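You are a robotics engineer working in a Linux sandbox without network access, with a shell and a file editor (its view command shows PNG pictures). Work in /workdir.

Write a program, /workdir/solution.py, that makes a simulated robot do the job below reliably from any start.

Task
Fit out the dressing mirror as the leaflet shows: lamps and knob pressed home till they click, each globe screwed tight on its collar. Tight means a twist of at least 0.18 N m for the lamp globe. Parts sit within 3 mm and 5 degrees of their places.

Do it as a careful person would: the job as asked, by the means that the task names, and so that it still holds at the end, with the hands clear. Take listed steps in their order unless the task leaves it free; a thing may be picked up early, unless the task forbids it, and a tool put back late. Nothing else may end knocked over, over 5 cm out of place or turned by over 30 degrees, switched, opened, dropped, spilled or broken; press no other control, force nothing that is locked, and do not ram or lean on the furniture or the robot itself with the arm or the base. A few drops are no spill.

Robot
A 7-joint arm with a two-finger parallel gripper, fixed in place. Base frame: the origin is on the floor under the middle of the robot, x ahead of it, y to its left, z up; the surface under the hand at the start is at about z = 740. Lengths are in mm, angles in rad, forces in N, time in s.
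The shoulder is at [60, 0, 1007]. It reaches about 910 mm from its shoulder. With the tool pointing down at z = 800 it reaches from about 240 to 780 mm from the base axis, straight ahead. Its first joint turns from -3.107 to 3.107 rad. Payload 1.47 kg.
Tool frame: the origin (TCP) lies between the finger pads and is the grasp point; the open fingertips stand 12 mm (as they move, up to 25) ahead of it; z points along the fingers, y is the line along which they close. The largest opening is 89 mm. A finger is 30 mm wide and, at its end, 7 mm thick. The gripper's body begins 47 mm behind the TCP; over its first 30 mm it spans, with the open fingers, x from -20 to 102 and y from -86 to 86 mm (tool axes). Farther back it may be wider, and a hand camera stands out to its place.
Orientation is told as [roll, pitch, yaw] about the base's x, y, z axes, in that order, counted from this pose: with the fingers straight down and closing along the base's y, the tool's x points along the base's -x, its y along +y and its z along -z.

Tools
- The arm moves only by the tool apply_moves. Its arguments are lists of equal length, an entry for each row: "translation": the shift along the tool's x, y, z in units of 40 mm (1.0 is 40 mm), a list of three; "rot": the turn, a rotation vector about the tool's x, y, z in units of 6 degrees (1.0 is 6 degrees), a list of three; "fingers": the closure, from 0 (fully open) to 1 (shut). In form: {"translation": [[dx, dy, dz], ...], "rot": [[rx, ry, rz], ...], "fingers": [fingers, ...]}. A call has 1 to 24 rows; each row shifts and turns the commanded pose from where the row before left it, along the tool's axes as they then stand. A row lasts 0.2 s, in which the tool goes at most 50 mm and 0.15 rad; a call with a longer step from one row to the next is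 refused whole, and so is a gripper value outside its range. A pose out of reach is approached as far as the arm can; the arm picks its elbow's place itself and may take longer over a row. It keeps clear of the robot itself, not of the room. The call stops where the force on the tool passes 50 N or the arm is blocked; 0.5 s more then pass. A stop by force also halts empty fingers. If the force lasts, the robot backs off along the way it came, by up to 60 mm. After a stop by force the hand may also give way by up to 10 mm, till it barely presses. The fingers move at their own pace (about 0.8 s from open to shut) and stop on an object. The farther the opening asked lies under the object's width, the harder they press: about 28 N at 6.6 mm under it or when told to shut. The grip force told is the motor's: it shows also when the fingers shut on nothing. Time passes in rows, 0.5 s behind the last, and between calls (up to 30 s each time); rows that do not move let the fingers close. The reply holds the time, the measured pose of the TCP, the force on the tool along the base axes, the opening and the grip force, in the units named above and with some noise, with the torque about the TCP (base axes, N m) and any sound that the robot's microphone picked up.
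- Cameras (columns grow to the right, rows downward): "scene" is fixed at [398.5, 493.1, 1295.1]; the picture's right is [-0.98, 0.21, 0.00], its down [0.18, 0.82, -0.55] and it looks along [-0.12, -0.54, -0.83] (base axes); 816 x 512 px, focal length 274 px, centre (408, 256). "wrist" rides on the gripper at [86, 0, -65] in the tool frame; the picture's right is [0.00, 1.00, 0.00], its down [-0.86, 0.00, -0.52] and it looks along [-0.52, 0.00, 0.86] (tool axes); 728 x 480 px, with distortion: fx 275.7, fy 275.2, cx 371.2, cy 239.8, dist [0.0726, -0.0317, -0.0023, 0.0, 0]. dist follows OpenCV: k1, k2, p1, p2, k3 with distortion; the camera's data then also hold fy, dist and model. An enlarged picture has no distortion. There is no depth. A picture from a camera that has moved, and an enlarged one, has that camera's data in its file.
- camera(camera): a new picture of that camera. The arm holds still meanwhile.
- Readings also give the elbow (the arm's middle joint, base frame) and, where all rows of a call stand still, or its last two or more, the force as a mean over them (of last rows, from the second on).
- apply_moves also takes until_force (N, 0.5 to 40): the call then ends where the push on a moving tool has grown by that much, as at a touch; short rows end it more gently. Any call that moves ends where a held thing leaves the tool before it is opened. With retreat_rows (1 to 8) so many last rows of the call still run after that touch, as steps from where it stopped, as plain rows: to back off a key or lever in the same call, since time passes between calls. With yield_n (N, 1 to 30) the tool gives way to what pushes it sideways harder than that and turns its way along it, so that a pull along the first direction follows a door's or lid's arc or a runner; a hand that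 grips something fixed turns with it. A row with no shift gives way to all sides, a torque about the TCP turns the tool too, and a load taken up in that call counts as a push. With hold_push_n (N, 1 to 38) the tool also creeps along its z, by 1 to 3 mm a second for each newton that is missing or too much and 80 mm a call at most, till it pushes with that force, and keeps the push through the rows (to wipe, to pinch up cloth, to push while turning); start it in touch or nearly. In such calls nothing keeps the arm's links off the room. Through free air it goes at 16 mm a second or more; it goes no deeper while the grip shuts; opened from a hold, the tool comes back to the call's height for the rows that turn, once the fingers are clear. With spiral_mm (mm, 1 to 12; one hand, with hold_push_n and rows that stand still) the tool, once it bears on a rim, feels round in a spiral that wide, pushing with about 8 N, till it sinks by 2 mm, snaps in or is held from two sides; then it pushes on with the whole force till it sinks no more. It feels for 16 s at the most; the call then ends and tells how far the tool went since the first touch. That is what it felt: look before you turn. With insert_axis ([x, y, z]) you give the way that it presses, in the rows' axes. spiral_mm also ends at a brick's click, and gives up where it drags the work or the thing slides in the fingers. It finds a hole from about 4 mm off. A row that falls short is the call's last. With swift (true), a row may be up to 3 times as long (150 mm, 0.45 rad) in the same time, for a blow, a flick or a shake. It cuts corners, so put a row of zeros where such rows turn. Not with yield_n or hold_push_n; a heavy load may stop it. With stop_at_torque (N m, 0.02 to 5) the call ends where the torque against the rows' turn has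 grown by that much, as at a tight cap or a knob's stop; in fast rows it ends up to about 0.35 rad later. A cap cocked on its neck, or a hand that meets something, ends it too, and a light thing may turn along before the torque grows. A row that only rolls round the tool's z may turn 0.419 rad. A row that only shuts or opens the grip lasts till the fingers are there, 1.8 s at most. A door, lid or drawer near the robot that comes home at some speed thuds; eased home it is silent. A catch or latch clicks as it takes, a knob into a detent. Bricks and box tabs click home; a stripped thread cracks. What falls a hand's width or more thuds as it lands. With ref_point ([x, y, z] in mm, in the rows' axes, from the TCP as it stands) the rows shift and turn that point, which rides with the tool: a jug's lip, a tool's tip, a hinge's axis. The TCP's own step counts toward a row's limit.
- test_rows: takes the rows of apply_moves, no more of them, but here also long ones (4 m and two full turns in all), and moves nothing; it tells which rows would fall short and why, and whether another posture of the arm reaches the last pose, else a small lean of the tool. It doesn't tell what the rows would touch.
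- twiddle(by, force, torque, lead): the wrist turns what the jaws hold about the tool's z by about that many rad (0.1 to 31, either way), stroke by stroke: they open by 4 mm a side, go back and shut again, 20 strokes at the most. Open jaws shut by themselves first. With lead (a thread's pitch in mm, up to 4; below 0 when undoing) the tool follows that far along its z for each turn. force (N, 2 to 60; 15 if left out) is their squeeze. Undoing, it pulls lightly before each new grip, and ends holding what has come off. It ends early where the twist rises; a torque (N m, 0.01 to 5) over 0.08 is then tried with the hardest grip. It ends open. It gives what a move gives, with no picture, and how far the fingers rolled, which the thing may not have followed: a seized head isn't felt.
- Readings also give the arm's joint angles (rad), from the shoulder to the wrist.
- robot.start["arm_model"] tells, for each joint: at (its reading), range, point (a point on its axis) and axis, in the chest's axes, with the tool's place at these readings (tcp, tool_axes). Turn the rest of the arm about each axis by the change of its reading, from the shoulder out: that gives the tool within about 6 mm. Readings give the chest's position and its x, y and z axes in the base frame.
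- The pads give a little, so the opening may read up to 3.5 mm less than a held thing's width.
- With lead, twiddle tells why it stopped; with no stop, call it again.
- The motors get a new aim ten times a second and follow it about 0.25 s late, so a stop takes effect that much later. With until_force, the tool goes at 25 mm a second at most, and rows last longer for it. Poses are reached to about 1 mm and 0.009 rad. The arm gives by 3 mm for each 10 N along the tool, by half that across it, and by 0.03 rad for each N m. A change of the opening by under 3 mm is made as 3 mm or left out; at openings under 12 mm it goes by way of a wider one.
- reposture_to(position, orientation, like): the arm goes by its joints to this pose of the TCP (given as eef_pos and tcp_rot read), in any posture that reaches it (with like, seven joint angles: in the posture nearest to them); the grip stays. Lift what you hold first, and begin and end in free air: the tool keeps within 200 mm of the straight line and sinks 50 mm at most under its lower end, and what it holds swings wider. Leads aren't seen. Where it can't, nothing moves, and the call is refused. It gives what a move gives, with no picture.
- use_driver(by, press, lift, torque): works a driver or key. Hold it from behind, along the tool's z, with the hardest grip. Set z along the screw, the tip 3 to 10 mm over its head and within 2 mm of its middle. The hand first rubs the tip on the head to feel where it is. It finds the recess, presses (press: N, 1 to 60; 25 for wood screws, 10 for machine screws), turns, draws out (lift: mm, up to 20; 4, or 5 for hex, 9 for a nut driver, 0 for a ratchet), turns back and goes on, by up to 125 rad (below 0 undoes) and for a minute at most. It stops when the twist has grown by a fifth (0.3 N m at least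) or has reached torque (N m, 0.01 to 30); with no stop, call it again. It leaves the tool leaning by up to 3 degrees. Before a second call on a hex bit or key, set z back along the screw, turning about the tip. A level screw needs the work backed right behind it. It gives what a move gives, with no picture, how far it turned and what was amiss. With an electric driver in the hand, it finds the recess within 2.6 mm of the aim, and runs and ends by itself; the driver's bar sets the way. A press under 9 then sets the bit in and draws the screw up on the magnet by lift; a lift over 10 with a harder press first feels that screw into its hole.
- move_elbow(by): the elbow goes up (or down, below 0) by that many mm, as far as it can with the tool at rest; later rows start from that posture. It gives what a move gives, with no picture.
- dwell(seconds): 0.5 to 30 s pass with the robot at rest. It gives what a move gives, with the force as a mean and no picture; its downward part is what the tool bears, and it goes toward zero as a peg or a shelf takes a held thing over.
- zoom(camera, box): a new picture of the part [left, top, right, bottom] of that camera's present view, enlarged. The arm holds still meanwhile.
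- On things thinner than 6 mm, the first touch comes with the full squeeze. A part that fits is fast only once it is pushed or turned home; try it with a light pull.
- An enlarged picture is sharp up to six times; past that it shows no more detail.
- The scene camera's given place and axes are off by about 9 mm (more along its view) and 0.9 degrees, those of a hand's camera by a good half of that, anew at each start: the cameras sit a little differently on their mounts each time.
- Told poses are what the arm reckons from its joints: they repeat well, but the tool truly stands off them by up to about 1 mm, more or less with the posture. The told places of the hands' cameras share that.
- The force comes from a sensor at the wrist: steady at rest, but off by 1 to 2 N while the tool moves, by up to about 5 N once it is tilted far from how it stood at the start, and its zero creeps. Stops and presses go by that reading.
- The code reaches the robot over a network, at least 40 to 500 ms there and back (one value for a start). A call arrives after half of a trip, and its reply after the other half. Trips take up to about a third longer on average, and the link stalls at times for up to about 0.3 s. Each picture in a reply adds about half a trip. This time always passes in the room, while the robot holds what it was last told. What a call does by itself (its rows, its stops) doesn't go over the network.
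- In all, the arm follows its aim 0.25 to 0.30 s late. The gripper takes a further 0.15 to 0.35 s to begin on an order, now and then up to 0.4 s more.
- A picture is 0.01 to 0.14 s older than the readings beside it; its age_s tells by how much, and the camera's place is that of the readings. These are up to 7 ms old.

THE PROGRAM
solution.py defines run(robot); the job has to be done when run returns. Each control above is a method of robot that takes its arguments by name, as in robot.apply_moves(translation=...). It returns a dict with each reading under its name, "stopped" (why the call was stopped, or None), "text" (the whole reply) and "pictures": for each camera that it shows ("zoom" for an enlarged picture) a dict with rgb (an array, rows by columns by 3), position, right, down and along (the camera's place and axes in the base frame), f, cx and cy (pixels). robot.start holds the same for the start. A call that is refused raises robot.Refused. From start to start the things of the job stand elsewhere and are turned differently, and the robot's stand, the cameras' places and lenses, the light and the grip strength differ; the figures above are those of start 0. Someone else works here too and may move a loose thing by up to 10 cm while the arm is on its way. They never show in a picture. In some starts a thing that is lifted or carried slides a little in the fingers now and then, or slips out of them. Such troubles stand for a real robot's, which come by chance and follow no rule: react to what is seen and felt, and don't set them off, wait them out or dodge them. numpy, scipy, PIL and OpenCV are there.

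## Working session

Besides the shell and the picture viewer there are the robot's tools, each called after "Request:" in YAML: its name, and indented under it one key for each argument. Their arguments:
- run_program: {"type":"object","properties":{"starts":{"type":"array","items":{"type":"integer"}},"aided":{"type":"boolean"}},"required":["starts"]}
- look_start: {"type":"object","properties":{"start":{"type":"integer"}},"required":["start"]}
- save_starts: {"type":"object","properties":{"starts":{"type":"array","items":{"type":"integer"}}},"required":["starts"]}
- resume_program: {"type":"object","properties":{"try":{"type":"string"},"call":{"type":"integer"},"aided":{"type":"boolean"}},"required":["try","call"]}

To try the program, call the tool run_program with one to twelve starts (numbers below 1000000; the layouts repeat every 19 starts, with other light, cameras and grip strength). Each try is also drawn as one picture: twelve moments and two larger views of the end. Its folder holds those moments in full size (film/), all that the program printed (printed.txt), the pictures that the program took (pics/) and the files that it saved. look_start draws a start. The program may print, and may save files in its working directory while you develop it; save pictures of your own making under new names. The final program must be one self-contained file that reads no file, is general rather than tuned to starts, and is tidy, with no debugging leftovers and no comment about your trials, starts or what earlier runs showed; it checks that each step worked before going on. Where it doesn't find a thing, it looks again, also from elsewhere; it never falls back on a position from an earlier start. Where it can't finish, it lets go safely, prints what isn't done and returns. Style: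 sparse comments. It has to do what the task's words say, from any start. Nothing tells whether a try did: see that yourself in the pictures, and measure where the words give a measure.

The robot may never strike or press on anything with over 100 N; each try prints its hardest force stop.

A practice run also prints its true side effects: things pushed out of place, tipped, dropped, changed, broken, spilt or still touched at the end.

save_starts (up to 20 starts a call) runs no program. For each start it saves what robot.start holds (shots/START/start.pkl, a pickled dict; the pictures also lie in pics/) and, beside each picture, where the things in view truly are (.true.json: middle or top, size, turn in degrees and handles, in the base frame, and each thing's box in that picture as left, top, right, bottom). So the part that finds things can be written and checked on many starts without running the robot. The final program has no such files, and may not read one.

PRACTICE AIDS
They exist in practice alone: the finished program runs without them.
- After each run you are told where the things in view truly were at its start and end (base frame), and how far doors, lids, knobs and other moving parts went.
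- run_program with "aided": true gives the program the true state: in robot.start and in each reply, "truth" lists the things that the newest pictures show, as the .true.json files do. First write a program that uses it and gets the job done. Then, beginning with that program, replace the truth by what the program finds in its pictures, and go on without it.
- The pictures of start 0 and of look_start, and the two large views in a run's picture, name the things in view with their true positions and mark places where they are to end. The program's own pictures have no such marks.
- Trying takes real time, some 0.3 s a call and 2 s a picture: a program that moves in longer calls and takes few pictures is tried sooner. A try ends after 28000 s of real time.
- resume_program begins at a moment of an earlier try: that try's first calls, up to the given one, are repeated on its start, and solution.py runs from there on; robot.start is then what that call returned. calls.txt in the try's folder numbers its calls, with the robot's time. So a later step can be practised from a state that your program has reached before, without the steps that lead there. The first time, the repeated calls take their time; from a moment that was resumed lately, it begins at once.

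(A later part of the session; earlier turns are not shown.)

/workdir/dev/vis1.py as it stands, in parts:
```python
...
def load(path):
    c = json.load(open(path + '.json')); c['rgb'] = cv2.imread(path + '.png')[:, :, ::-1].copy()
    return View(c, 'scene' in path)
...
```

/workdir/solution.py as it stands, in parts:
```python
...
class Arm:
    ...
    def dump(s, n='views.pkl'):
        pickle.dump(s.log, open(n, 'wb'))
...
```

```bash
cd /workdir; grep -v KEY runs/017_start0/printed.txt | head -9 | cut -c1-330; tail -28 runs/017_start0/calls.txt; ls -la --time-style=full-iso runs/*/solution.py runs/*/printed.txt | awk '{print $7,$9}' | tail -24
```

```text
[('lamp globe', [406.0, -33.0, 773.0], 178.0, 0, {}), ('lamp globe', [472.0, -307.0, 764.0], 74.0, 159, {}), ('lamp globe', [575.0, 280.0, 801.0], -50.0, 0, {}), ('lamp globe', [510.0, -183.0, 773.0], -88.0, 0, {})]
twiddle 0.24 220.1 p [574.1 279.2 818.3]  F [0.0, 0.4, 0.0] T [-0.06, -0.01, -0.01] w 69.1 0.0 the twist at the wrist rose to the torque asked for ['mean force: [0.13, 0.87, -0.14]', 'fingers rolled: 0.0', 'strokes: 2', 'stopped: the twist at the wrist rose to the torque asked for']
[('lamp globe', [406.0, -33.0, 773.0], 178.0, 0, {}), ('lamp globe', [472.0, -307.0, 764.0], 74.0, 159, {}), ('lamp globe', [574.0, 280.0, 801.0], -49.0, 0, {}), ('lamp globe', [510.0, -183.0, 773.0], -88.0, 0, {})]
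twiddle 0.30 233.6 p [573.8 279.7 818. ]  F [0.2, 0.3, -0.3] T [-0.05, 0.03, 0.0] w 68.8 0.0 the twist at the wrist rose to the torque asked for ['mean force: [-0.02, 0.3, -0.14]', 'fingers rolled: 0.0', 'strokes: 2', 'stopped: the twist at the wrist rose to the torque asked for']
[('lamp globe', [406.0, -33.0, 773.0], 178.0, 0, {}), ('lamp globe', [472.0, -307.0, 764.0], 74.0, 159, {}), ('lamp globe', [573.0, 280.0, 801.0], -49.0, 0, {}), ('lamp globe', [510.0, -183.0, 773.0], -88.0, 0, {})]
twiddle 0.40 247.7 p [573.8 280.  817.4]  F [0.3, 0.0, 0.2] T [0.0, 0.03, 0.0] w 67.6 0.1 the twist at the wrist rose to the torque asked for ['mean force: [0.06, 0.36, 0.04]', 'fingers rolled: 0.0', 'strokes: 2', 'stopped: the twist at the wrist rose to the torque asked for']
[('lamp globe', [406.0, -33.0, 773.0], 178.0, 0, {}), ('lamp globe', [472.0, -307.0, 764.0], 74.0, 159, {}), ('lamp globe', [573.0, 280.0, 801.0], -54.0, 0, {}), ('lamp globe', [510.0, -183.0, 773.0], -88.0, 0, {})]
twiddle 0.55 261.9 p [573.7 280.4 817. ]  F [0.1, 0.5, 0.2] T [-0.07, 0.0, 0.0] w 67.6 0.0 the twist at the wrist rose to the torque asked for ['mean force: [0.09, 0.45, 0.04]', 'fingers rolled: 0.0', 'strokes: 2', 'stopped: the twist at the wrist rose to the torque asked for']
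[('lamp globe', [406.0, -33.0, 773.0], 178.0, 0, {}), ('lamp globe', [472.0, -307.0, 764.0], 74.0, 159, {}), ('lamp globe', [573.0, 280.0, 801.0], -58.0, 0, {}), ('lamp globe', [510.0, -183.0, 773.0], -88.0, 0, {})]
89 133.9 s zoom
90 206.6 s twiddle
91 206.9 s zoom
92 220.1 s twiddle
93 220.4 s zoom
94 233.6 s twiddle
95 233.9 s zoom
96 247.7 s twiddle
97 248.1 s zoom
98 261.9 s twiddle
99 262.2 s zoom
100 312.9 s twiddle
101 313.2 s zoom
102 314.8 s apply_moves
103 318.0 s reposture_to
104 319.4 s apply_moves
105 320.9 s apply_moves
106 321.3 s zoom
107 322.7 s apply_moves
108 324.4 s apply_moves
109 326.1 s apply_moves
110 326.4 s zoom
111 329.1 s reposture_to
112 331.4 s apply_moves
113 331.7 s zoom
114 333.7 s apply_moves
115 334.0 s zoom
116 334.5 s zoom
13:15:33.273044762 runs/006_start0/printed.txt
13:15:00.054499578 runs/006_start0/solution.py
13:17:50.173049766 runs/007_start0/printed.txt
13:16:31.148815818 runs/007_start0/solution.py
13:19:59.181054481 runs/008_start0/printed.txt
13:19:07.878618666 runs/008_start0/solution.py
13:22:16.333059494 runs/009_start0/printed.txt
13:20:54.999027171 runs/009_start0/solution.py
13:23:26.021151040 runs/010_start0/printed.txt
13:23:09.224884361 runs/010_start0/solution.py
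13:25:30.264268514 runs/011_start0/printed.txt
13:24:06.874036305 runs/011_start0/solution.py
13:27:56.354291107 runs/012_start0/printed.txt
13:26:32.056550741 runs/012_start0/solution.py
13:30:46.101078126 runs/013_start0/printed.txt
13:28:51.966297212 runs/013_start0/solution.py
13:32:55.627618689 runs/014_start0/printed.txt
13:31:40.169563756 runs/014_start0/solution.py
13:36:38.774992968 runs/015_start0/printed.txt
13:34:06.413278249 runs/015_start0/solution.py
13:42:28.329103791 runs/016_start0/printed.txt
13:37:43.435322794 runs/016_start0/solution.py
13:53:13.133127358 runs/017_start0/printed.txt
13:47:07.856599712 runs/017_start0/solution.py
```

```bash
mkdir -p /workdir/src; cd /workdir; cat > src/a_base.py <<'E'
"""Fits out the dressing mirror: collars, warm lamps, daylight lamps, globes, knob."""
import math
from dataclasses import dataclass

import cv2
import numpy as np
from scipy.optimize import least_squares
from scipy.spatial.transform import Rotation

UP = np.array([0.0, 0.0, 1.0])
DEG = math.pi / 180
TABLE, BOARD, DECK, RIM = 740.0, 748.0, 768.0, 786.0
TRAVEL = 890.0


class Setback(Exception):
    """A step went wrong in a way that another attempt may mend."""


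def norm(v):
    return np.linalg.norm(v, axis=-1)


def unit(v):
    v = np.asarray(v, float)
    return v / (norm(v)[..., None] + 1e-12)


def turn(v):
    return cv2.Rodrigues(np.asarray(v, float))[0]


def rotvec(R):
    return Rotation.from_matrix(R).as_rotvec()


def flat(angle):
    return np.array([math.cos(angle), math.sin(angle), 0.0])


def heading(v):
    return math.atan2(v[1], v[0])


def wrap(angle):
    return (angle + math.pi) % math.tau - math.pi


def tilt(axis):
    return math.acos(np.clip(axis[2], -1, 1))


def leaning(angle, toward):
    return math.cos(angle) * UP + math.sin(angle) * flat(toward)


def basis(axis):
    x = unit(np.cross([0.31, 0.9, 0.3], axis))
    return np.stack([x, np.cross(axis, x), axis], 1)


def grid(*axes):
    return np.stack(np.meshgrid(*axes, indexing="ij"), -1).reshape(-1, len(axes)).astype(float)


def at_height(p, z):
    return np.array([p[0], p[1], z])


E
cat > src/b_arm.py <<'E'
# ---------------------------------------------------------------- arm

DOWN = np.diag([-1.0, 1.0, -1.0])
SHOULDER = np.array([60.0, 0.0, 1007.0])
LIMITS = np.array([[-3.05, 3.05], [-2.02, 2.05], [-3.05, 3.05], [-0.05, 3.155],
                   [-3.05, 3.05], [-1.655, 3.1], [-3.05, 3.05]])
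WIDEST = 88.9


def bearing(p):
    return heading(p - SHOULDER)


def radius(p):
    return norm((p - SHOULDER)[..., :2])


def hand(side, pitch=0.0):
    """Tool axes with the camera toward the heading `side`, raised by `pitch`."""
    return turn([0, 0, side + math.pi]) @ DOWN @ turn([0, pitch, 0])


def tip(opening):
    """How far the fingertips stand ahead of the TCP."""
    return math.sqrt(55 ** 2 - (opening / 2 - 9) ** 2) - 30.04


def postures(p, R):
    """Elbow-up joint solutions for a tool pose, sampled over the last joint, best first."""
    q7 = np.tile(np.arange(-2.9, 2.91, 0.04), 2)
    branch = np.repeat([1, -1], len(q7) // 2)
    c7, s7, z = np.cos(q7)[:, None], np.sin(q7)[:, None], R[:, 2]
    axis6 = -s7 * R[:, 0] - c7 * R[:, 1]
    wrist = p + 76 * (s7 * R[:, 1] - c7 * R[:, 0]) - 247 * z - SHOULDER
    bend = (norm(wrist) ** 2 - 297.67 ** 2 - 351.16 ** 2) / (2 * 297.67 * 351.16)
    wrist = unit(wrist)
    q4 = 0.3998 + np.arccos(np.clip(bend, -1, 1))
    lift = np.arctan2(52.5 + 351.16 * np.sin(q4 - 0.2225), 293 + 351.16 * np.cos(q4 - 0.2225))
    along = (wrist * axis6).sum(1)
    across = axis6 - along[:, None] * wrist
    c = -along / np.tan(q4 - lift) / (norm(across) + 1e-9)
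    s = branch * np.sqrt(np.maximum(1 - c * c, 0))
    sag = c[:, None] * unit(across) + s[:, None] * np.cross(wrist, unit(across))
    cl, sl, c4, s4 = (f(a)[:, None] for a in (lift, q4) for f in (np.cos, np.sin))
    x3, y3, z3 = sl * wrist + cl * sag, np.cross(wrist, sag), cl * wrist - sl * sag
    x4, forearm = c4 * x3 - s4 * z3, s4 * x3 + c4 * z3
    q5 = np.arctan2(-(axis6 * x4).sum(1), (axis6 * y3).sum(1))
    q6 = np.arctan2(np.cross(axis6, forearm) @ z, forearm @ z)
    Q = np.vstack([np.stack([np.arctan2(k * z3[:, 1], k * z3[:, 0]), k * np.arccos(np.clip(z3[:, 2], -1, 1)),
                             np.arctan2(k * y3[:, 2], -k * x3[:, 2]), q4, q5, q6, q7], 1) for k in (1, -1)])
    swivel = np.tile(np.arccos(np.clip(-sag[:, 2] / norm(wrist[:, :2]), -1, 1)), 2)
    room = np.minimum(Q - LIMITS[:, 0], LIMITS[:, 1] - Q).min(1)
    cost = (2 * swivel ** 2 + 0.3 * Q[:, 2] ** 2 + 0.15 * Q[:, 4] ** 2 + 30 * np.maximum(0.5 - np.abs(Q[:, 5]), 0) ** 2
            + 20 * np.maximum(0.4 - room, 0) ** 2 + 10 * np.maximum(1 - Q[:, 3], 0) ** 2)
    ok = np.tile((np.abs(bend) < 1) & (np.abs(c) < 1), 2)
    ok &= (room > 0.12) & (swivel < 0.9) & (np.abs(Q[:, 2]) < 1.9) & (Q[:, 3] > 0.6)
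    order = np.argsort(cost[ok])
    return Q[ok][order], cost[ok][order]


class Arm:
    def __init__(self, robot):
        self.robot = robot
        start, model = robot.start, robot.start["arm_model"]
        axes, origin = np.array(start["chest axes"]).T, np.array(start["chest position"])
        self.rest = np.array(model["at"])
        self.pivots = np.array(model["point"]) @ axes.T + origin
        self.hinges = unit(np.array(model["axis"]) @ axes.T)
        self.tool = axes @ model["tcp"] + origin, turn(rotvec(axes @ np.array(model["tool_axes"]).T))
        self.closure = 0.0
        self.sounds = ""
        self.read(start)
        self.aim = self.p, self.R

    def read(self, reply):
        self.p = np.array(reply["eef_pos"], float)
        self.R = Rotation.from_euler("xyz", reply["tcp_rot"]).as_matrix() @ DOWN
        self.q = np.array(reply["joint angles"])
        self.width = reply["width"]
        self.force = np.array(reply.get("mean force", reply["wrist_force"]), float)
        self.sounds += str(reply.get("heard") or "")
        return reply

    def forward(self, q):
        """Tool place, tool axes and the Jacobian (turns weighted as 100 mm per rad)."""
        R, t, pivots, hinges = np.eye(3), np.zeros(3), np.empty((7, 3)), np.empty((7, 3))
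        for i in range(7):
            pivots[i], hinges[i] = R @ self.pivots[i] + t, R @ self.hinges[i]
            R = R @ turn(self.hinges[i] * (q[i] - self.rest[i]))
            t = pivots[i] - R @ self.pivots[i]
        p = R @ self.tool[0] + t
        return p, R @ self.tool[1], np.vstack([np.cross(hinges, p - pivots).T, 100 * hinges.T])

    def move(self, p, R=None, opening=None, step=40.0, rest=0, **options):
        """Straight move of the commanded pose; tells whether it was stopped on the way."""
        p0, R0 = self.aim
        R = R0 if R is None else R
        if opening is not None:
            self.closure = float(np.clip(1 - opening / WIDEST, 0, 1))
        spin = rotvec(R0.T @ R)
        n = max(1, math.ceil(norm(p - p0) / step), math.ceil(norm(spin) / 0.13))
        shifts = [((R0 @ turn(spin * i / n)).T @ (p - p0) / n / 40).tolist() for i in range(n)] + [[0, 0, 0]] * rest
        spins = [(spin / n / (6 * DEG)).tolist()] * n + [[0, 0, 0]] * rest
        for i in range(0, n + rest, 24):
            rows = shifts[i:i + 24]
            reply = self.read(self.robot.apply_moves(
                translation=rows, rot=spins[i:i + 24], fingers=[self.closure] * len(rows), **options))
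            if reply["stopped"]:
                self.aim = self.p, self.R
                return True
        self.aim = p, R
        return False

    def grip(self, opening):
        self.move(self.aim[0], opening=opening)

    def route(self, start, end, clear, depth=0):
        """Postures to pass through so that the tool keeps near the straight line and `clear` holds."""
        shares = np.linspace(0, 1, 13)[:, None]
        poses = [self.forward(q)[:2] for q in start + shares * (end - start)]
        path = np.array([p for p, _ in poses])
        line = path[0] + shares * (path[-1] - path[0])
        free = all(clear(p, R) for p, R in poses[1:-1])
        if depth > 2 or (free and path[:, 2].min() > line[:, 2].min() - 25 and norm(path - line).max() < 130):
            return [end]
        q, (_, R), p = (start + end) / 2, poses[6], line[6] + (20 if free else 60) * UP
        p += max(0, 330 - radius(p)) * flat(bearing(p))
        for _ in range(30):
            p1, R1, J = self.forward(q)
            q = q + J.T @ np.linalg.solve(J @ J.T + 900 * np.eye(6), np.r_[p - p1, 100 * rotvec(R @ R1.T)])
            q = np.clip(q, LIMITS[:, 0] + 0.1, LIMITS[:, 1] - 0.1)
        return self.route(start, q, clear, depth + 1) + self.route(q, end, clear, depth + 1)

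    def jump(self, p, R, q):
        angles = Rotation.from_matrix(R @ DOWN).as_euler("xyz")
        reply = self.read(self.robot.reposture_to(position=p.tolist(), orientation=angles.tolist(), like=q.tolist()))
        if reply["stopped"]:
            self.aim = self.p, self.R
            raise Setback("the arm was stopped on its way")
        self.aim = p, R

    def fly(self, p, R, clear=lambda p, R: True):
        """Goes by the joints to a pose in free air."""
        Q, cost = postures(p, R)
        for _ in range(4):
            if not len(Q):
                break
            q = Q[np.argmin(cost + 0.03 * ((Q - self.q) ** 2).sum(1))]
            try:
                for via in self.route(self.q, q, clear)[:-1]:
                    self.jump(*self.forward(via)[:2], via)
                return self.jump(p, R, q)
            except self.robot.Refused as refusal:
                print('REFUSED', refusal, self.q, q)  #DEBUG
                others = norm(Q - q) > 0.4
                Q, cost = (Q[others], cost[others]) if others.any() else (Q, cost)
                self.move(self.aim[0] + 40 * UP)
        raise Setback("the arm finds no way there")


E
cat > src/c_view.py <<'E'
# ---------------------------------------------------------------- pictures

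CAMERA = np.array([86.0, 0.0, -65.0])
CAMERA_AXES = np.array([[0, 1, 0], [-0.8567, 0, -0.5157], [-0.5157, 0, 0.8567]]).T
SIGHT = 13 * DEG


def viewpoint(target, distance, side, lean):
    """Tool pose that shows `target` above the fingers, along a ray that leans toward `side`."""
    R = hand(side, lean + SIGHT)
    return target + distance * leaning(-lean, side) - R @ CAMERA, R


def sample(image, u):
    flat_u = u.reshape(-1, 2).astype(np.float32)
    count = len(flat_u)
    rows = np.vstack([flat_u, np.zeros((-count % 1024 or 1024, 2), np.float32)]).reshape(-1, 1024, 2)
    values = cv2.remap(image, rows, None, cv2.INTER_LINEAR, borderMode=cv2.BORDER_REPLICATE)
    return values.reshape(-1, *image.shape[2:])[:count].reshape(u.shape[:-1] + image.shape[2:])


class View:
    """A pinhole picture; `mount` is the shared correction of its camera's told place and axes."""

    def __init__(self, picture, mount=np.zeros(6)):
        self.rgb, self.mount = picture["rgb"], mount
        self.size = np.array(self.rgb.shape[1::-1])
        self.place = np.array(picture["position"], float)
        self.axes = turn(rotvec(np.array([picture["right"], picture["down"], picture["along"]], float).T))
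        self.f, self.centre = picture["f"], np.array([picture["cx"], picture["cy"]]) - 0.5
        self.log = cv2.GaussianBlur(np.log(self.rgb.astype(np.float32) + 25), (0, 0), 0.8)

    @property
    def eye(self):
        return self.place + self.axes @ self.mount[:3]

    def local(self, points):
        return (points - self.eye) @ (self.axes @ turn(self.mount[3:] / 200))

    def pixels(self, points):
        X = self.local(points)
        return X[..., :2] / np.maximum(X[..., 2:], 1) * self.f + self.centre

    def scale(self, p):
        return self.f / max(self.local(p)[2], 1)

    def inside(self, u, margin=3):
        return ((u > margin) & (u < self.size - 1 - margin)).all(-1)

    def ground(self, u, z):
        """Where the rays through pixels meet the height z."""
        u = (np.asarray(u, float) - self.centre) / self.f
        rays = np.concatenate([u, np.ones_like(u[..., :1])], -1) @ (self.axes @ turn(self.mount[3:] / 200)).T
        return self.eye + rays * (z - self.eye[2]) / np.minimum(rays[..., 2:], -0.05)


class Sheet:
    """A square-celled map of a level plane."""

    def __init__(self, low, high, cell):
        self.low, self.cell = np.array(low[:2], float), cell
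        self.shape = tuple(np.ceil((np.array(high[:2]) - self.low) / cell).astype(int)[::-1])

    def cells(self, points):
        return (points[..., :2] - self.low) / self.cell

    def point(self, cell, z):
        return np.r_[self.low + np.array(cell) * self.cell, z]

    def points(self, z):
        rows, columns = np.indices(self.shape)
        return np.dstack([self.low[0] + columns * self.cell, self.low[1] + rows * self.cell, np.full(self.shape, z)])

    def unfold(self, view, z):
        """The picture laid onto the plane at height z, and where it covers it."""
        u = view.pixels(self.points(z))
        return sample(view.log, u), view.inside(u)


E
cat > src/d_frame.py <<'E'
# ---------------------------------------------------------------- the frame

SOCKETS = np.array([[-80, -115], [-80, 115], [80, -115], [80, 115], [0, -115], [0, 115]], float)
SHAFT = np.array([-94.5, 0.0])


@dataclass
class Frame:
    """Its own x runs from the knob's side to the far side."""
    centre: np.ndarray
    yaw: float

    def point(self, xy, z):
        xy = np.asarray(xy, float)
        return np.concatenate([xy, np.full(xy.shape[:-1] + (1,), z)], -1) @ turn(self.yaw * UP).T + at_height(self.centre, 0)


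def spot_frame(view):
    """Rough pose of the pink border round the glass, and how clearly it shows."""
    sheet = Sheet((-100, -900), (1100, 900), 5)
    image, seen = sheet.unfold(view, DECK)
    pink = image @ [1, -1.8, 0.8]
    if seen.sum() < 3000:
        return None, 0
    pink = np.where(seen, np.clip((pink - np.median(pink[seen]) - 0.1) * 15, -1, 1), 0).astype(np.float32)
    offsets = Sheet((-220, -220), (221, 221), 5).points(0)
    best = 0, None
    for yaw in np.arange(0, 360, 3) * DEG:
        x, y, _ = np.moveaxis(offsets @ turn(yaw * UP), -1, 0)
        border = (np.abs(x) < 120) & (np.abs(y) < 150) & ~((np.abs(x - 20) < 87) & (np.abs(y) < 77))
        rest = (np.abs(x) < 140) & (np.abs(y) < 170) & ~border
        match = cv2.filter2D(pink, -1, (border / border.sum() - rest / rest.sum()) / 2, borderType=cv2.BORDER_CONSTANT)
        _, top, _, cell = cv2.minMaxLoc(match)
        if top > best[0]:
            best = top, Frame(sheet.point(cell, DECK), wrap(yaw))
    return best[1], best[0]


E
cat > t1.py <<'E'
import pickle,json,glob,time
exec(''.join(open(f'src/{n}.py').read() for n in 'a_base b_arm c_view d_frame'.split()))
for s in range(19):
    st=pickle.load(open(f'shots/{s}/start.pkl','rb')); t=time.time()
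    v=View(st['pictures']['scene']); f,q=spot_frame(v)
    T=[x for x in json.load(open(glob.glob(f'shots/{s}/pics/*scene*.true.json')[0]))['things'] if 'frame' in x['name']]
    print(s,f.centre,round(f.yaw/DEG),round(q,2),[(x['centre'],x['yaw']) for x in T],round(time.time()-t,1),'dist' in st['pictures']['scene'])
E
python3 t1.py
```

```text
0 [575. 165. 768.] 0 0.35 [([575.0, 165.0, 763.0], -90.0)] 0.5 False
1 [610.  85. 768.] 6 0.41 [([598.0, 63.0, 763.0], -83.0)] 0.5 False
2 [425. 425. 768.] -30 0.64 [([422.0, 414.0, 763.0], -120.0)] 0.5 False
3 [595. 120. 768.] 87 0.41 [([605.0, 126.0, 763.0], -2.0)] 0.4 False
4 [395. 420. 768.] 42 0.5 [([393.0, 420.0, 763.0], -47.0)] 0.4 False
5 [545.  75. 768.] 0 0.61 [([553.0, 62.0, 763.0], -90.0)] 0.4 False
6 [445. 375. 768.] 48 0.6 [([445.0, 389.0, 763.0], -43.0)] 0.4 False
7 [430. 450. 768.] 45 0.38 [([431.0, 453.0, 763.0], -45.0)] 0.4 False
8 [460. 395. 768.] 45 0.67 [([464.0, 401.0, 763.0], -44.0)] 0.4 False
9 [380. 395. 768.] 135 0.56 [([382.0, 409.0, 763.0], 43.0)] 0.4 False
10 [470. 420. 768.] 45 0.49 [([467.0, 417.0, 763.0], -45.0)] 0.5 False
11 [425. 370. 768.] 45 0.36 [([431.0, 382.0, 763.0], -45.0)] 0.4 False
12 [465. 390. 768.] 51 0.67 [([465.0, 402.0, 763.0], -38.0)] 0.4 False
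13 [440. 465. 768.] 45 0.36 [([444.0, 461.0, 763.0], -46.0)] 0.4 False
14 [375. 450. 768.] 45 0.69 [([368.0, 448.0, 763.0], -45.0)] 0.4 False
15 [430. 465. 768.] 45 0.46 [([431.0, 453.0, 763.0], -45.0)] 0.4 False
16 [350. 450. 768.] 45 0.68 [([361.0, 453.0, 763.0], -45.0)] 0.4 False
17 [390. 415. 768.] 48 0.41 [([397.0, 411.0, 763.0], -44.0)] 0.4 False
18 [400. 380. 768.] -48 0.71 [([411.0, 385.0, 763.0], -139.0)] 0.4 False
```

```bash
cd /workdir; cat > dev/x.py <<'E'
import pickle, time
LOG = []
def snap(arm, target, zoom, tag):
    x = (arm.R.T @ (target - arm.p) - CAMERA) @ CAMERA_AXES
    size = np.array([728, 480]) / zoom
    corner = np.clip(x[:2] / x[2] * 275.5 + [371, 240] - size / 2, 0, [728, 480] - size)
    d = arm.robot.zoom(camera='wrist', box=[int(c) for c in np.r_[corner, corner + size]])
    LOG.append(dict(d['pictures']['zoom'], tag=tag, tp=arm.p, tR=arm.R, q=arm.q, truth=d.get('truth')))
def run(robot):
    arm = Arm(robot); t0 = time.time()
    frame, _ = spot_frame(View(robot.start['pictures']['scene']))
    c = frame.centre; az = bearing(c)
    try:
        for side, lean, dist in ((0, 0, 300), (-1.5, 0, 300), (1.5, 0, 300), (0, 0.6, 270)):
            arm.fly(*viewpoint(c, dist, az + side, lean)); snap(arm, c, 1.6, 'cal')
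        s = min(frame.point(SOCKETS, RIM), key=radius)
        for side, lean in ((0, 0.6), (-1.5, -0.3), (0, -0.3), (1.5, -0.3)):
            arm.fly(*viewpoint(s, 170, bearing(s) + side, lean)); snap(arm, s, 3, 'close')
        for r, lean, dist, angles in ((440, 0, 330, (60, 30, 0, -30, -60)), (700, 18, 345, (-55, -33, -11, 11, 33, 55))):
            for a in angles:
                p = at_height(SHOULDER + r * flat(az + a * DEG), TABLE)
                arm.fly(*viewpoint(p, dist, az + a * DEG, lean * DEG)); snap(arm, p, 1.6, 'survey')
    finally:
        pickle.dump(LOG, open('views.pkl', 'wb'))
E
cat src/a_base.py src/b_arm.py src/c_view.py src/d_frame.py dev/x.py > solution.py
```

```text
(no output)
```

Request:
run_program:
  starts: [0,2,5,9]
  aided: true

```text
start 0: the program ran to its end; ended at 69 s after 45 calls; force stops 0; side effects: none; picture: runs/018_start0/film.png
truly, at the start (base frame, mm): mirror frame middle [575.0, 165.0, 763.0], turned -90.0 degrees; lamp collar middle [531.0, 562.0, 750.0], turned 56.0 degrees; lamp collar middle [515.0, 455.0, 752.0], turned -90.0 degrees; lamp collar middle [493.0, 379.0, 752.0], turned -168.0 degrees; lamp collar middle [447.0, 523.0, 752.0], turned -90.0 degrees; lamp collar middle [447.0, 455.0, 752.0], turned -90.0 degrees; lamp collar middle [402.0, 393.0, 749.0], turned -53.0 degrees; warm lamp capsule middle [713.0, 407.0, 748.0], turned 31.0 degrees; lamp globe middle [406.0, -33.0, 773.0], turned 178.0 degrees; daylight lamp capsule middle [691.0, 338.0, 748.0], turned -69.0 degrees; lamp globe middle [472.0, -307.0, 764.0], turned 75.0 degrees; warm lamp capsule middle [694.0, 405.0, 748.0], turned -148.0 degrees; lamp globe middle [505.0, -59.0, 773.0], turned -88.0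 degrees; warm lamp capsule middle [419.0, 338.0, 748.0], turned 69.0 degrees; lamp globe middle [510.0, -183.0, 773.0], turned -88.0 degrees; daylight lamp capsule middle [540.0, 507.0, 756.0], turned 172.0 degrees
truly, at the end (base frame, mm): mirror frame middle [575.0, 165.0, 763.0], turned -90.0 degrees; lamp collar middle [531.0, 562.0, 750.0], turned 56.0 degrees; lamp collar middle [515.0, 455.0, 752.0], turned -90.0 degrees; lamp collar middle [493.0, 379.0, 752.0], turned -168.0 degrees; lamp collar middle [447.0, 523.0, 752.0], turned -90.0 degrees; lamp collar middle [447.0, 455.0, 752.0], turned -90.0 degrees; lamp collar middle [402.0, 393.0, 749.0], turned -53.0 degrees; warm lamp capsule middle [713.0, 407.0, 748.0], turned 31.0 degrees; lamp globe middle [406.0, -33.0, 773.0], turned 178.0 degrees; daylight lamp capsule middle [691.0, 338.0, 748.0], turned -69.0 degrees; lamp globe middle [472.0, -307.0, 764.0], turned 75.0 degrees; warm lamp capsule middle [694.0, 405.0, 748.0], turned -148.0 degrees; lamp globe middle [505.0, -59.0, 773.0], turned -88.0 degrees; warm lamp capsule middle [419.0, 338.0, 748.0], turned 69.0 degrees; lamp globe middle [510.0, -183.0, 773.0], turned -88.0 degrees; daylight lamp capsule middle [540.0, 507.0, 756.0], turned 172.0 degrees
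REFUSED it found no way there; nothing moved [ 1.625 -0.487 -1.031  3.04   0.829 -0.745 -0.777] [-0.62411066 -0.46575277  1.00636109  2.94928907  2.82901883  0.36997341
 -2.42      ]
REFUSED it found no way there; nothing moved [ 1.428 -0.599 -0.709  2.946  1.253 -0.654 -1.138] [-0.73182207 -0.60213339  1.22704804  2.97349081  2.72247049  0.42660436
 -2.14      ]

start 2: the program ran to its end; ended at 53 s after 43 calls; force stops 0; side effects: none; picture: runs/018_start2/film.png
truly, at the start (base frame, mm): mirror frame middle [422.0, 414.0, 763.0], turned -120.0 degrees; lamp collar middle [109.0, 639.0, 752.0], turned -56.0 degrees; lamp collar middle [175.0, 559.0, 752.0], turned -169.0 degrees; lamp collar middle [308.0, 617.0, 752.0], turned 156.0 degrees; lamp collar middle [43.0, 624.0, 749.0], turned -145.0 degrees; lamp collar middle [113.0, 523.0, 748.0], turned 139.0 degrees; lamp collar middle [247.0, 578.0, 752.0], turned -56.0 degrees; warm lamp capsule middle [296.0, 760.0, 748.0], turned 98.0 degrees; lamp globe middle [500.0, 175.0, 773.0], turned -40.0 degrees; daylight lamp capsule middle [389.0, 645.0, 748.0], turned -39.0 degrees; lamp globe middle [681.0, 255.0, 773.0], turned 16.0 degrees; warm lamp capsule middle [314.0, 676.0, 756.0], turned -64.0 degrees; lamp globe middle [568.0, 267.0, 773.0], turned -45.0 degrees; warm lamp capsule middle [231.0, 688.0, 756.0], turned -140.0 degrees; lamp globe middle [655.0, 179.0, 773.0], turned -45.0 degrees; daylight lamp capsule middle [130.0, 685.0, 756.0], turned -105.0 degrees
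truly, at the end (base frame, mm): mirror frame middle [422.0, 414.0, 763.0], turned -120.0 degrees; lamp collar middle [109.0, 639.0, 752.0], turned -56.0 degrees; lamp collar middle [175.0, 559.0, 752.0], turned -169.0 degrees; lamp collar middle [308.0, 617.0, 752.0], turned 156.0 degrees; lamp collar middle [43.0, 624.0, 749.0], turned -145.0 degrees; lamp collar middle [113.0, 523.0, 748.0], turned 139.0 degrees; lamp collar middle [247.0, 578.0, 752.0], turned -56.0 degrees; warm lamp capsule middle [296.0, 760.0, 748.0], turned 98.0 degrees; lamp globe middle [500.0, 175.0, 773.0], turned -40.0 degrees; daylight lamp capsule middle [389.0, 645.0, 748.0], turned -39.0 degrees; lamp globe middle [681.0, 255.0, 773.0], turned 16.0 degrees; warm lamp capsule middle [314.0, 676.0, 756.0], turned -64.0 degrees; lamp globe middle [568.0, 267.0, 773.0], turned -45.0 degrees; warm lamp capsule middle [231.0, 688.0, 756.0], turned -140.0 degrees; lamp globe middle [655.0, 179.0, 773.0], turned -45.0 degrees; daylight lamp capsule middle [130.0, 685.0, 756.0], turned -105.0 degrees
REFUSED it found no way there; nothing moved [ 1.787 -0.257 -0.778  3.035  0.438 -0.599 -0.391] [ 0.28924774 -0.4527057   0.95905214  2.95178526  2.84680411  0.36226298
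 -2.46      ]
REFUSED it found no way there; nothing moved [ 1.501 -0.417 -0.351  2.967  0.92  -0.415 -0.764] [ 0.17030118 -0.58286977  1.19101251  2.97490042  2.73889306  0.41507139
 -2.18      ]

start 5: the program crashed; ended at 21 s after 12 calls; force stops 0; side effects: none; picture: runs/018_start5/film.png
truly, at the start (base frame, mm): mirror frame middle [553.0, 62.0, 763.0], turned -90.0 degrees; lamp collar middle [478.0, 450.0, 752.0], turned -137.0 degrees; lamp collar middle [531.0, 256.0, 752.0], turned -53.0 degrees; lamp collar middle [465.0, 287.0, 752.0], turned -90.0 degrees; lamp collar middle [389.0, 441.0, 752.0], turned 158.0 degrees; lamp collar middle [397.0, 355.0, 752.0], turned -90.0 degrees; lamp collar middle [351.0, 296.0, 749.0], turned -157.0 degrees; warm lamp capsule middle [612.0, 447.0, 756.0], turned 174.0 degrees; lamp globe middle [405.0, -136.0, 773.0], turned 110.0 degrees; daylight lamp capsule middle [675.0, 426.0, 748.0], turned 1.0 degrees; lamp globe middle [369.0, -283.0, 773.0], turned -106.0 degrees; warm lamp capsule middle [680.0, 257.0, 748.0], turned -36.0 degrees; lamp globe middle [490.0, -163.0, 773.0], turned -90.0 degrees; warm lamp capsule middle [349.0, 393.0, 751.0], turned 132.0 degrees; lamp globe middle [480.0, -454.0, 763.0], turned 12.0 degrees; daylight lamp capsule middle [530.0, 420.0, 768.0], turned -90.0 degrees
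truly, at the end (base frame, mm): mirror frame middle [553.0, 62.0, 763.0], turned -90.0 degrees; lamp collar middle [478.0, 450.0, 752.0], turned -137.0 degrees; lamp collar middle [531.0, 256.0, 752.0], turned -53.0 degrees; lamp collar middle [465.0, 287.0, 752.0], turned -90.0 degrees; lamp collar middle [389.0, 441.0, 752.0], turned 158.0 degrees; lamp collar middle [397.0, 355.0, 752.0], turned -90.0 degrees; lamp collar middle [351.0, 296.0, 749.0], turned -157.0 degrees; warm lamp capsule middle [612.0, 447.0, 756.0], turned 174.0 degrees; lamp globe middle [405.0, -136.0, 773.0], turned 110.0 degrees; daylight lamp capsule middle [675.0, 426.0, 748.0], turned 1.0 degrees; lamp globe middle [369.0, -283.0, 773.0], turned -106.0 degrees; warm lamp capsule middle [680.0, 257.0, 748.0], turned -36.0 degrees; lamp globe middle [490.0, -163.0, 773.0], turned -90.0 degrees; warm lamp capsule middle [349.0, 393.0, 751.0], turned 132.0 degrees; lamp globe middle [480.0, -454.0, 763.0], turned 12.0 degrees; daylight lamp capsule middle [530.0, 420.0, 768.0], turned -90.0 degrees
REFUSED it found no way there; nothing moved [-0.428 -0.309  0.155  2.548  1.045  0.984 -2.065] [-0.28744141 -0.78205786  0.90888255  3.03361106  2.19133637  0.24458869
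 -1.58      ]
Traceback (most recent call last):
  File "solution.py", line 364, in run
    arm.fly(*viewpoint(s, 170, bearing(s) + side, lean)); snap(arm, s, 3, 'close')
    ~~~~~~~^^^^^^^^^^^^^^^^^^^^^^^^^^^^^^^^^^^^^^^^^^^^^
  File "solution.py", line 227, in fly
    raise Setback("the arm finds no way there")
<run_path>.Setback: the arm finds no way there

start 9: the program crashed; ended at 21 s after 12 calls; force stops 0; side effects: none; picture: runs/018_start9/film.png
truly, at the start (base frame, mm): mirror frame middle [382.0, 409.0, 763.0], turned 43.0 degrees; lamp collar middle [97.0, 685.0, 749.0], turned -94.0 degrees; lamp collar middle [148.0, 580.0, 752.0], turned -45.0 degrees; lamp collar middle [197.0, 532.0, 752.0], turned -45.0 degrees; lamp collar middle [33.0, 608.0, 752.0], turned 38.0 degrees; lamp collar middle [64.0, 516.0, 750.0], turned 169.0 degrees; lamp collar middle [140.0, 429.0, 749.0], turned 150.0 degrees; warm lamp capsule middle [257.0, 746.0, 748.0], turned -2.0 degrees; lamp globe middle [447.0, 175.0, 773.0], turned 162.0 degrees; daylight lamp capsule middle [210.0, 765.0, 748.0], turned 144.0 degrees; lamp globe middle [519.0, 49.0, 773.0], turned -64.0 degrees; warm lamp capsule middle [316.0, 652.0, 748.0], turned -42.0 degrees; lamp globe middle [532.0, 214.0, 773.0], turned -58.0 degrees; warm lamp capsule middle [86.0, 574.0, 756.0], turned -28.0 degrees; lamp globe middle [597.0, 108.0, 773.0], turned -58.0 degrees; daylight lamp capsule middle [240.0, 608.0, 756.0], turned -62.0 degrees
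truly, at the end (base frame, mm): mirror frame middle [382.0, 409.0, 763.0], turned 43.0 degrees; lamp collar middle [97.0, 685.0, 749.0], turned -94.0 degrees; lamp collar middle [148.0, 580.0, 752.0], turned -45.0 degrees; lamp collar middle [197.0, 532.0, 752.0], turned -45.0 degrees; lamp collar middle [33.0, 608.0, 752.0], turned 38.0 degrees; lamp collar middle [64.0, 516.0, 750.0], turned 169.0 degrees; lamp collar middle [140.0, 429.0, 749.0], turned 150.0 degrees; warm lamp capsule middle [257.0, 746.0, 748.0], turned -2.0 degrees; lamp globe middle [447.0, 175.0, 773.0], turned 162.0 degrees; daylight lamp capsule middle [210.0, 765.0, 748.0], turned 144.0 degrees; lamp globe middle [519.0, 49.0, 773.0], turned -64.0 degrees; warm lamp capsule middle [316.0, 652.0, 748.0], turned -42.0 degrees; lamp globe middle [532.0, 214.0, 773.0], turned -58.0 degrees; warm lamp capsule middle [86.0, 574.0, 756.0], turned -28.0 degrees; lamp globe middle [597.0, 108.0, 773.0], turned -58.0 degrees; daylight lamp capsule middle [240.0, 608.0, 756.0], turned -62.0 degrees
REFUSED it found no way there; nothing moved [ 0.236 -0.227  0.239  2.464  1.031  1.014 -2.044] [ 0.24630963 -0.83999668  1.07485085  2.99805631  2.15697267  0.3787928
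 -1.5       ]
Traceback (most recent call last):
  File "solution.py", line 364, in run
    arm.fly(*viewpoint(s, 170, bearing(s) + side, lean)); snap(arm, s, 3, 'close')
    ~~~~~~~^^^^^^^^^^^^^^^^^^^^^^^^^^^^^^^^^^^^^^^^^^^^^
  File "solution.py", line 227, in fly
    raise Setback("the arm finds no way there")
<run_path>.Setback: the arm finds no way there
```

```bash
cd /workdir; ls -la --time-style=full-iso runs/01[89]*/solution.py runs/02*/solution.py runs/01[89]*/printed.txt runs/02*/printed.txt | awk '{print $7,$9}'
```

```text
14:01:58.855198534 runs/018_start0/printed.txt
14:01:31.164096425 runs/018_start0/solution.py
14:01:56.345333444 runs/018_start2/printed.txt
14:01:33.289893198 runs/018_start2/solution.py
14:02:02.282263090 runs/018_start5/printed.txt
14:01:33.288477438 runs/018_start5/solution.py
14:01:51.269146296 runs/018_start9/printed.txt
14:01:32.299607947 runs/018_start9/solution.pyls: cannot access 'runs/02*/solution.py': No such file or directory
ls: cannot access 'runs/02*/printed.txt': No such file or directory
```

```bash
cd /workdir; python3 - <<'E'
s=open('src/b_arm.py').read()
s=s.replace("+ 10 * np.maximum(1 - Q[:, 3], 0) ** 2)","+ 10 * np.maximum(np.abs(Q[:, 3] - 1.75) - 0.75, 0) ** 2)")
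s=s.replace("& (Q[:, 3] > 0.6)","& (Q[:, 3] > 0.6) & (Q[:, 3] < 2.9)")
open('src/b_arm.py','w').write(s)
s=open('dev/x.py').read()
s=s.replace("key=radius)","key=lambda p: abs(radius(p) - 580))")
open('dev/x.py','w').write(s)
E
cat src/a_base.py src/b_arm.py src/c_view.py src/d_frame.py dev/x.py > solution.py
```

```text
(no output)
```

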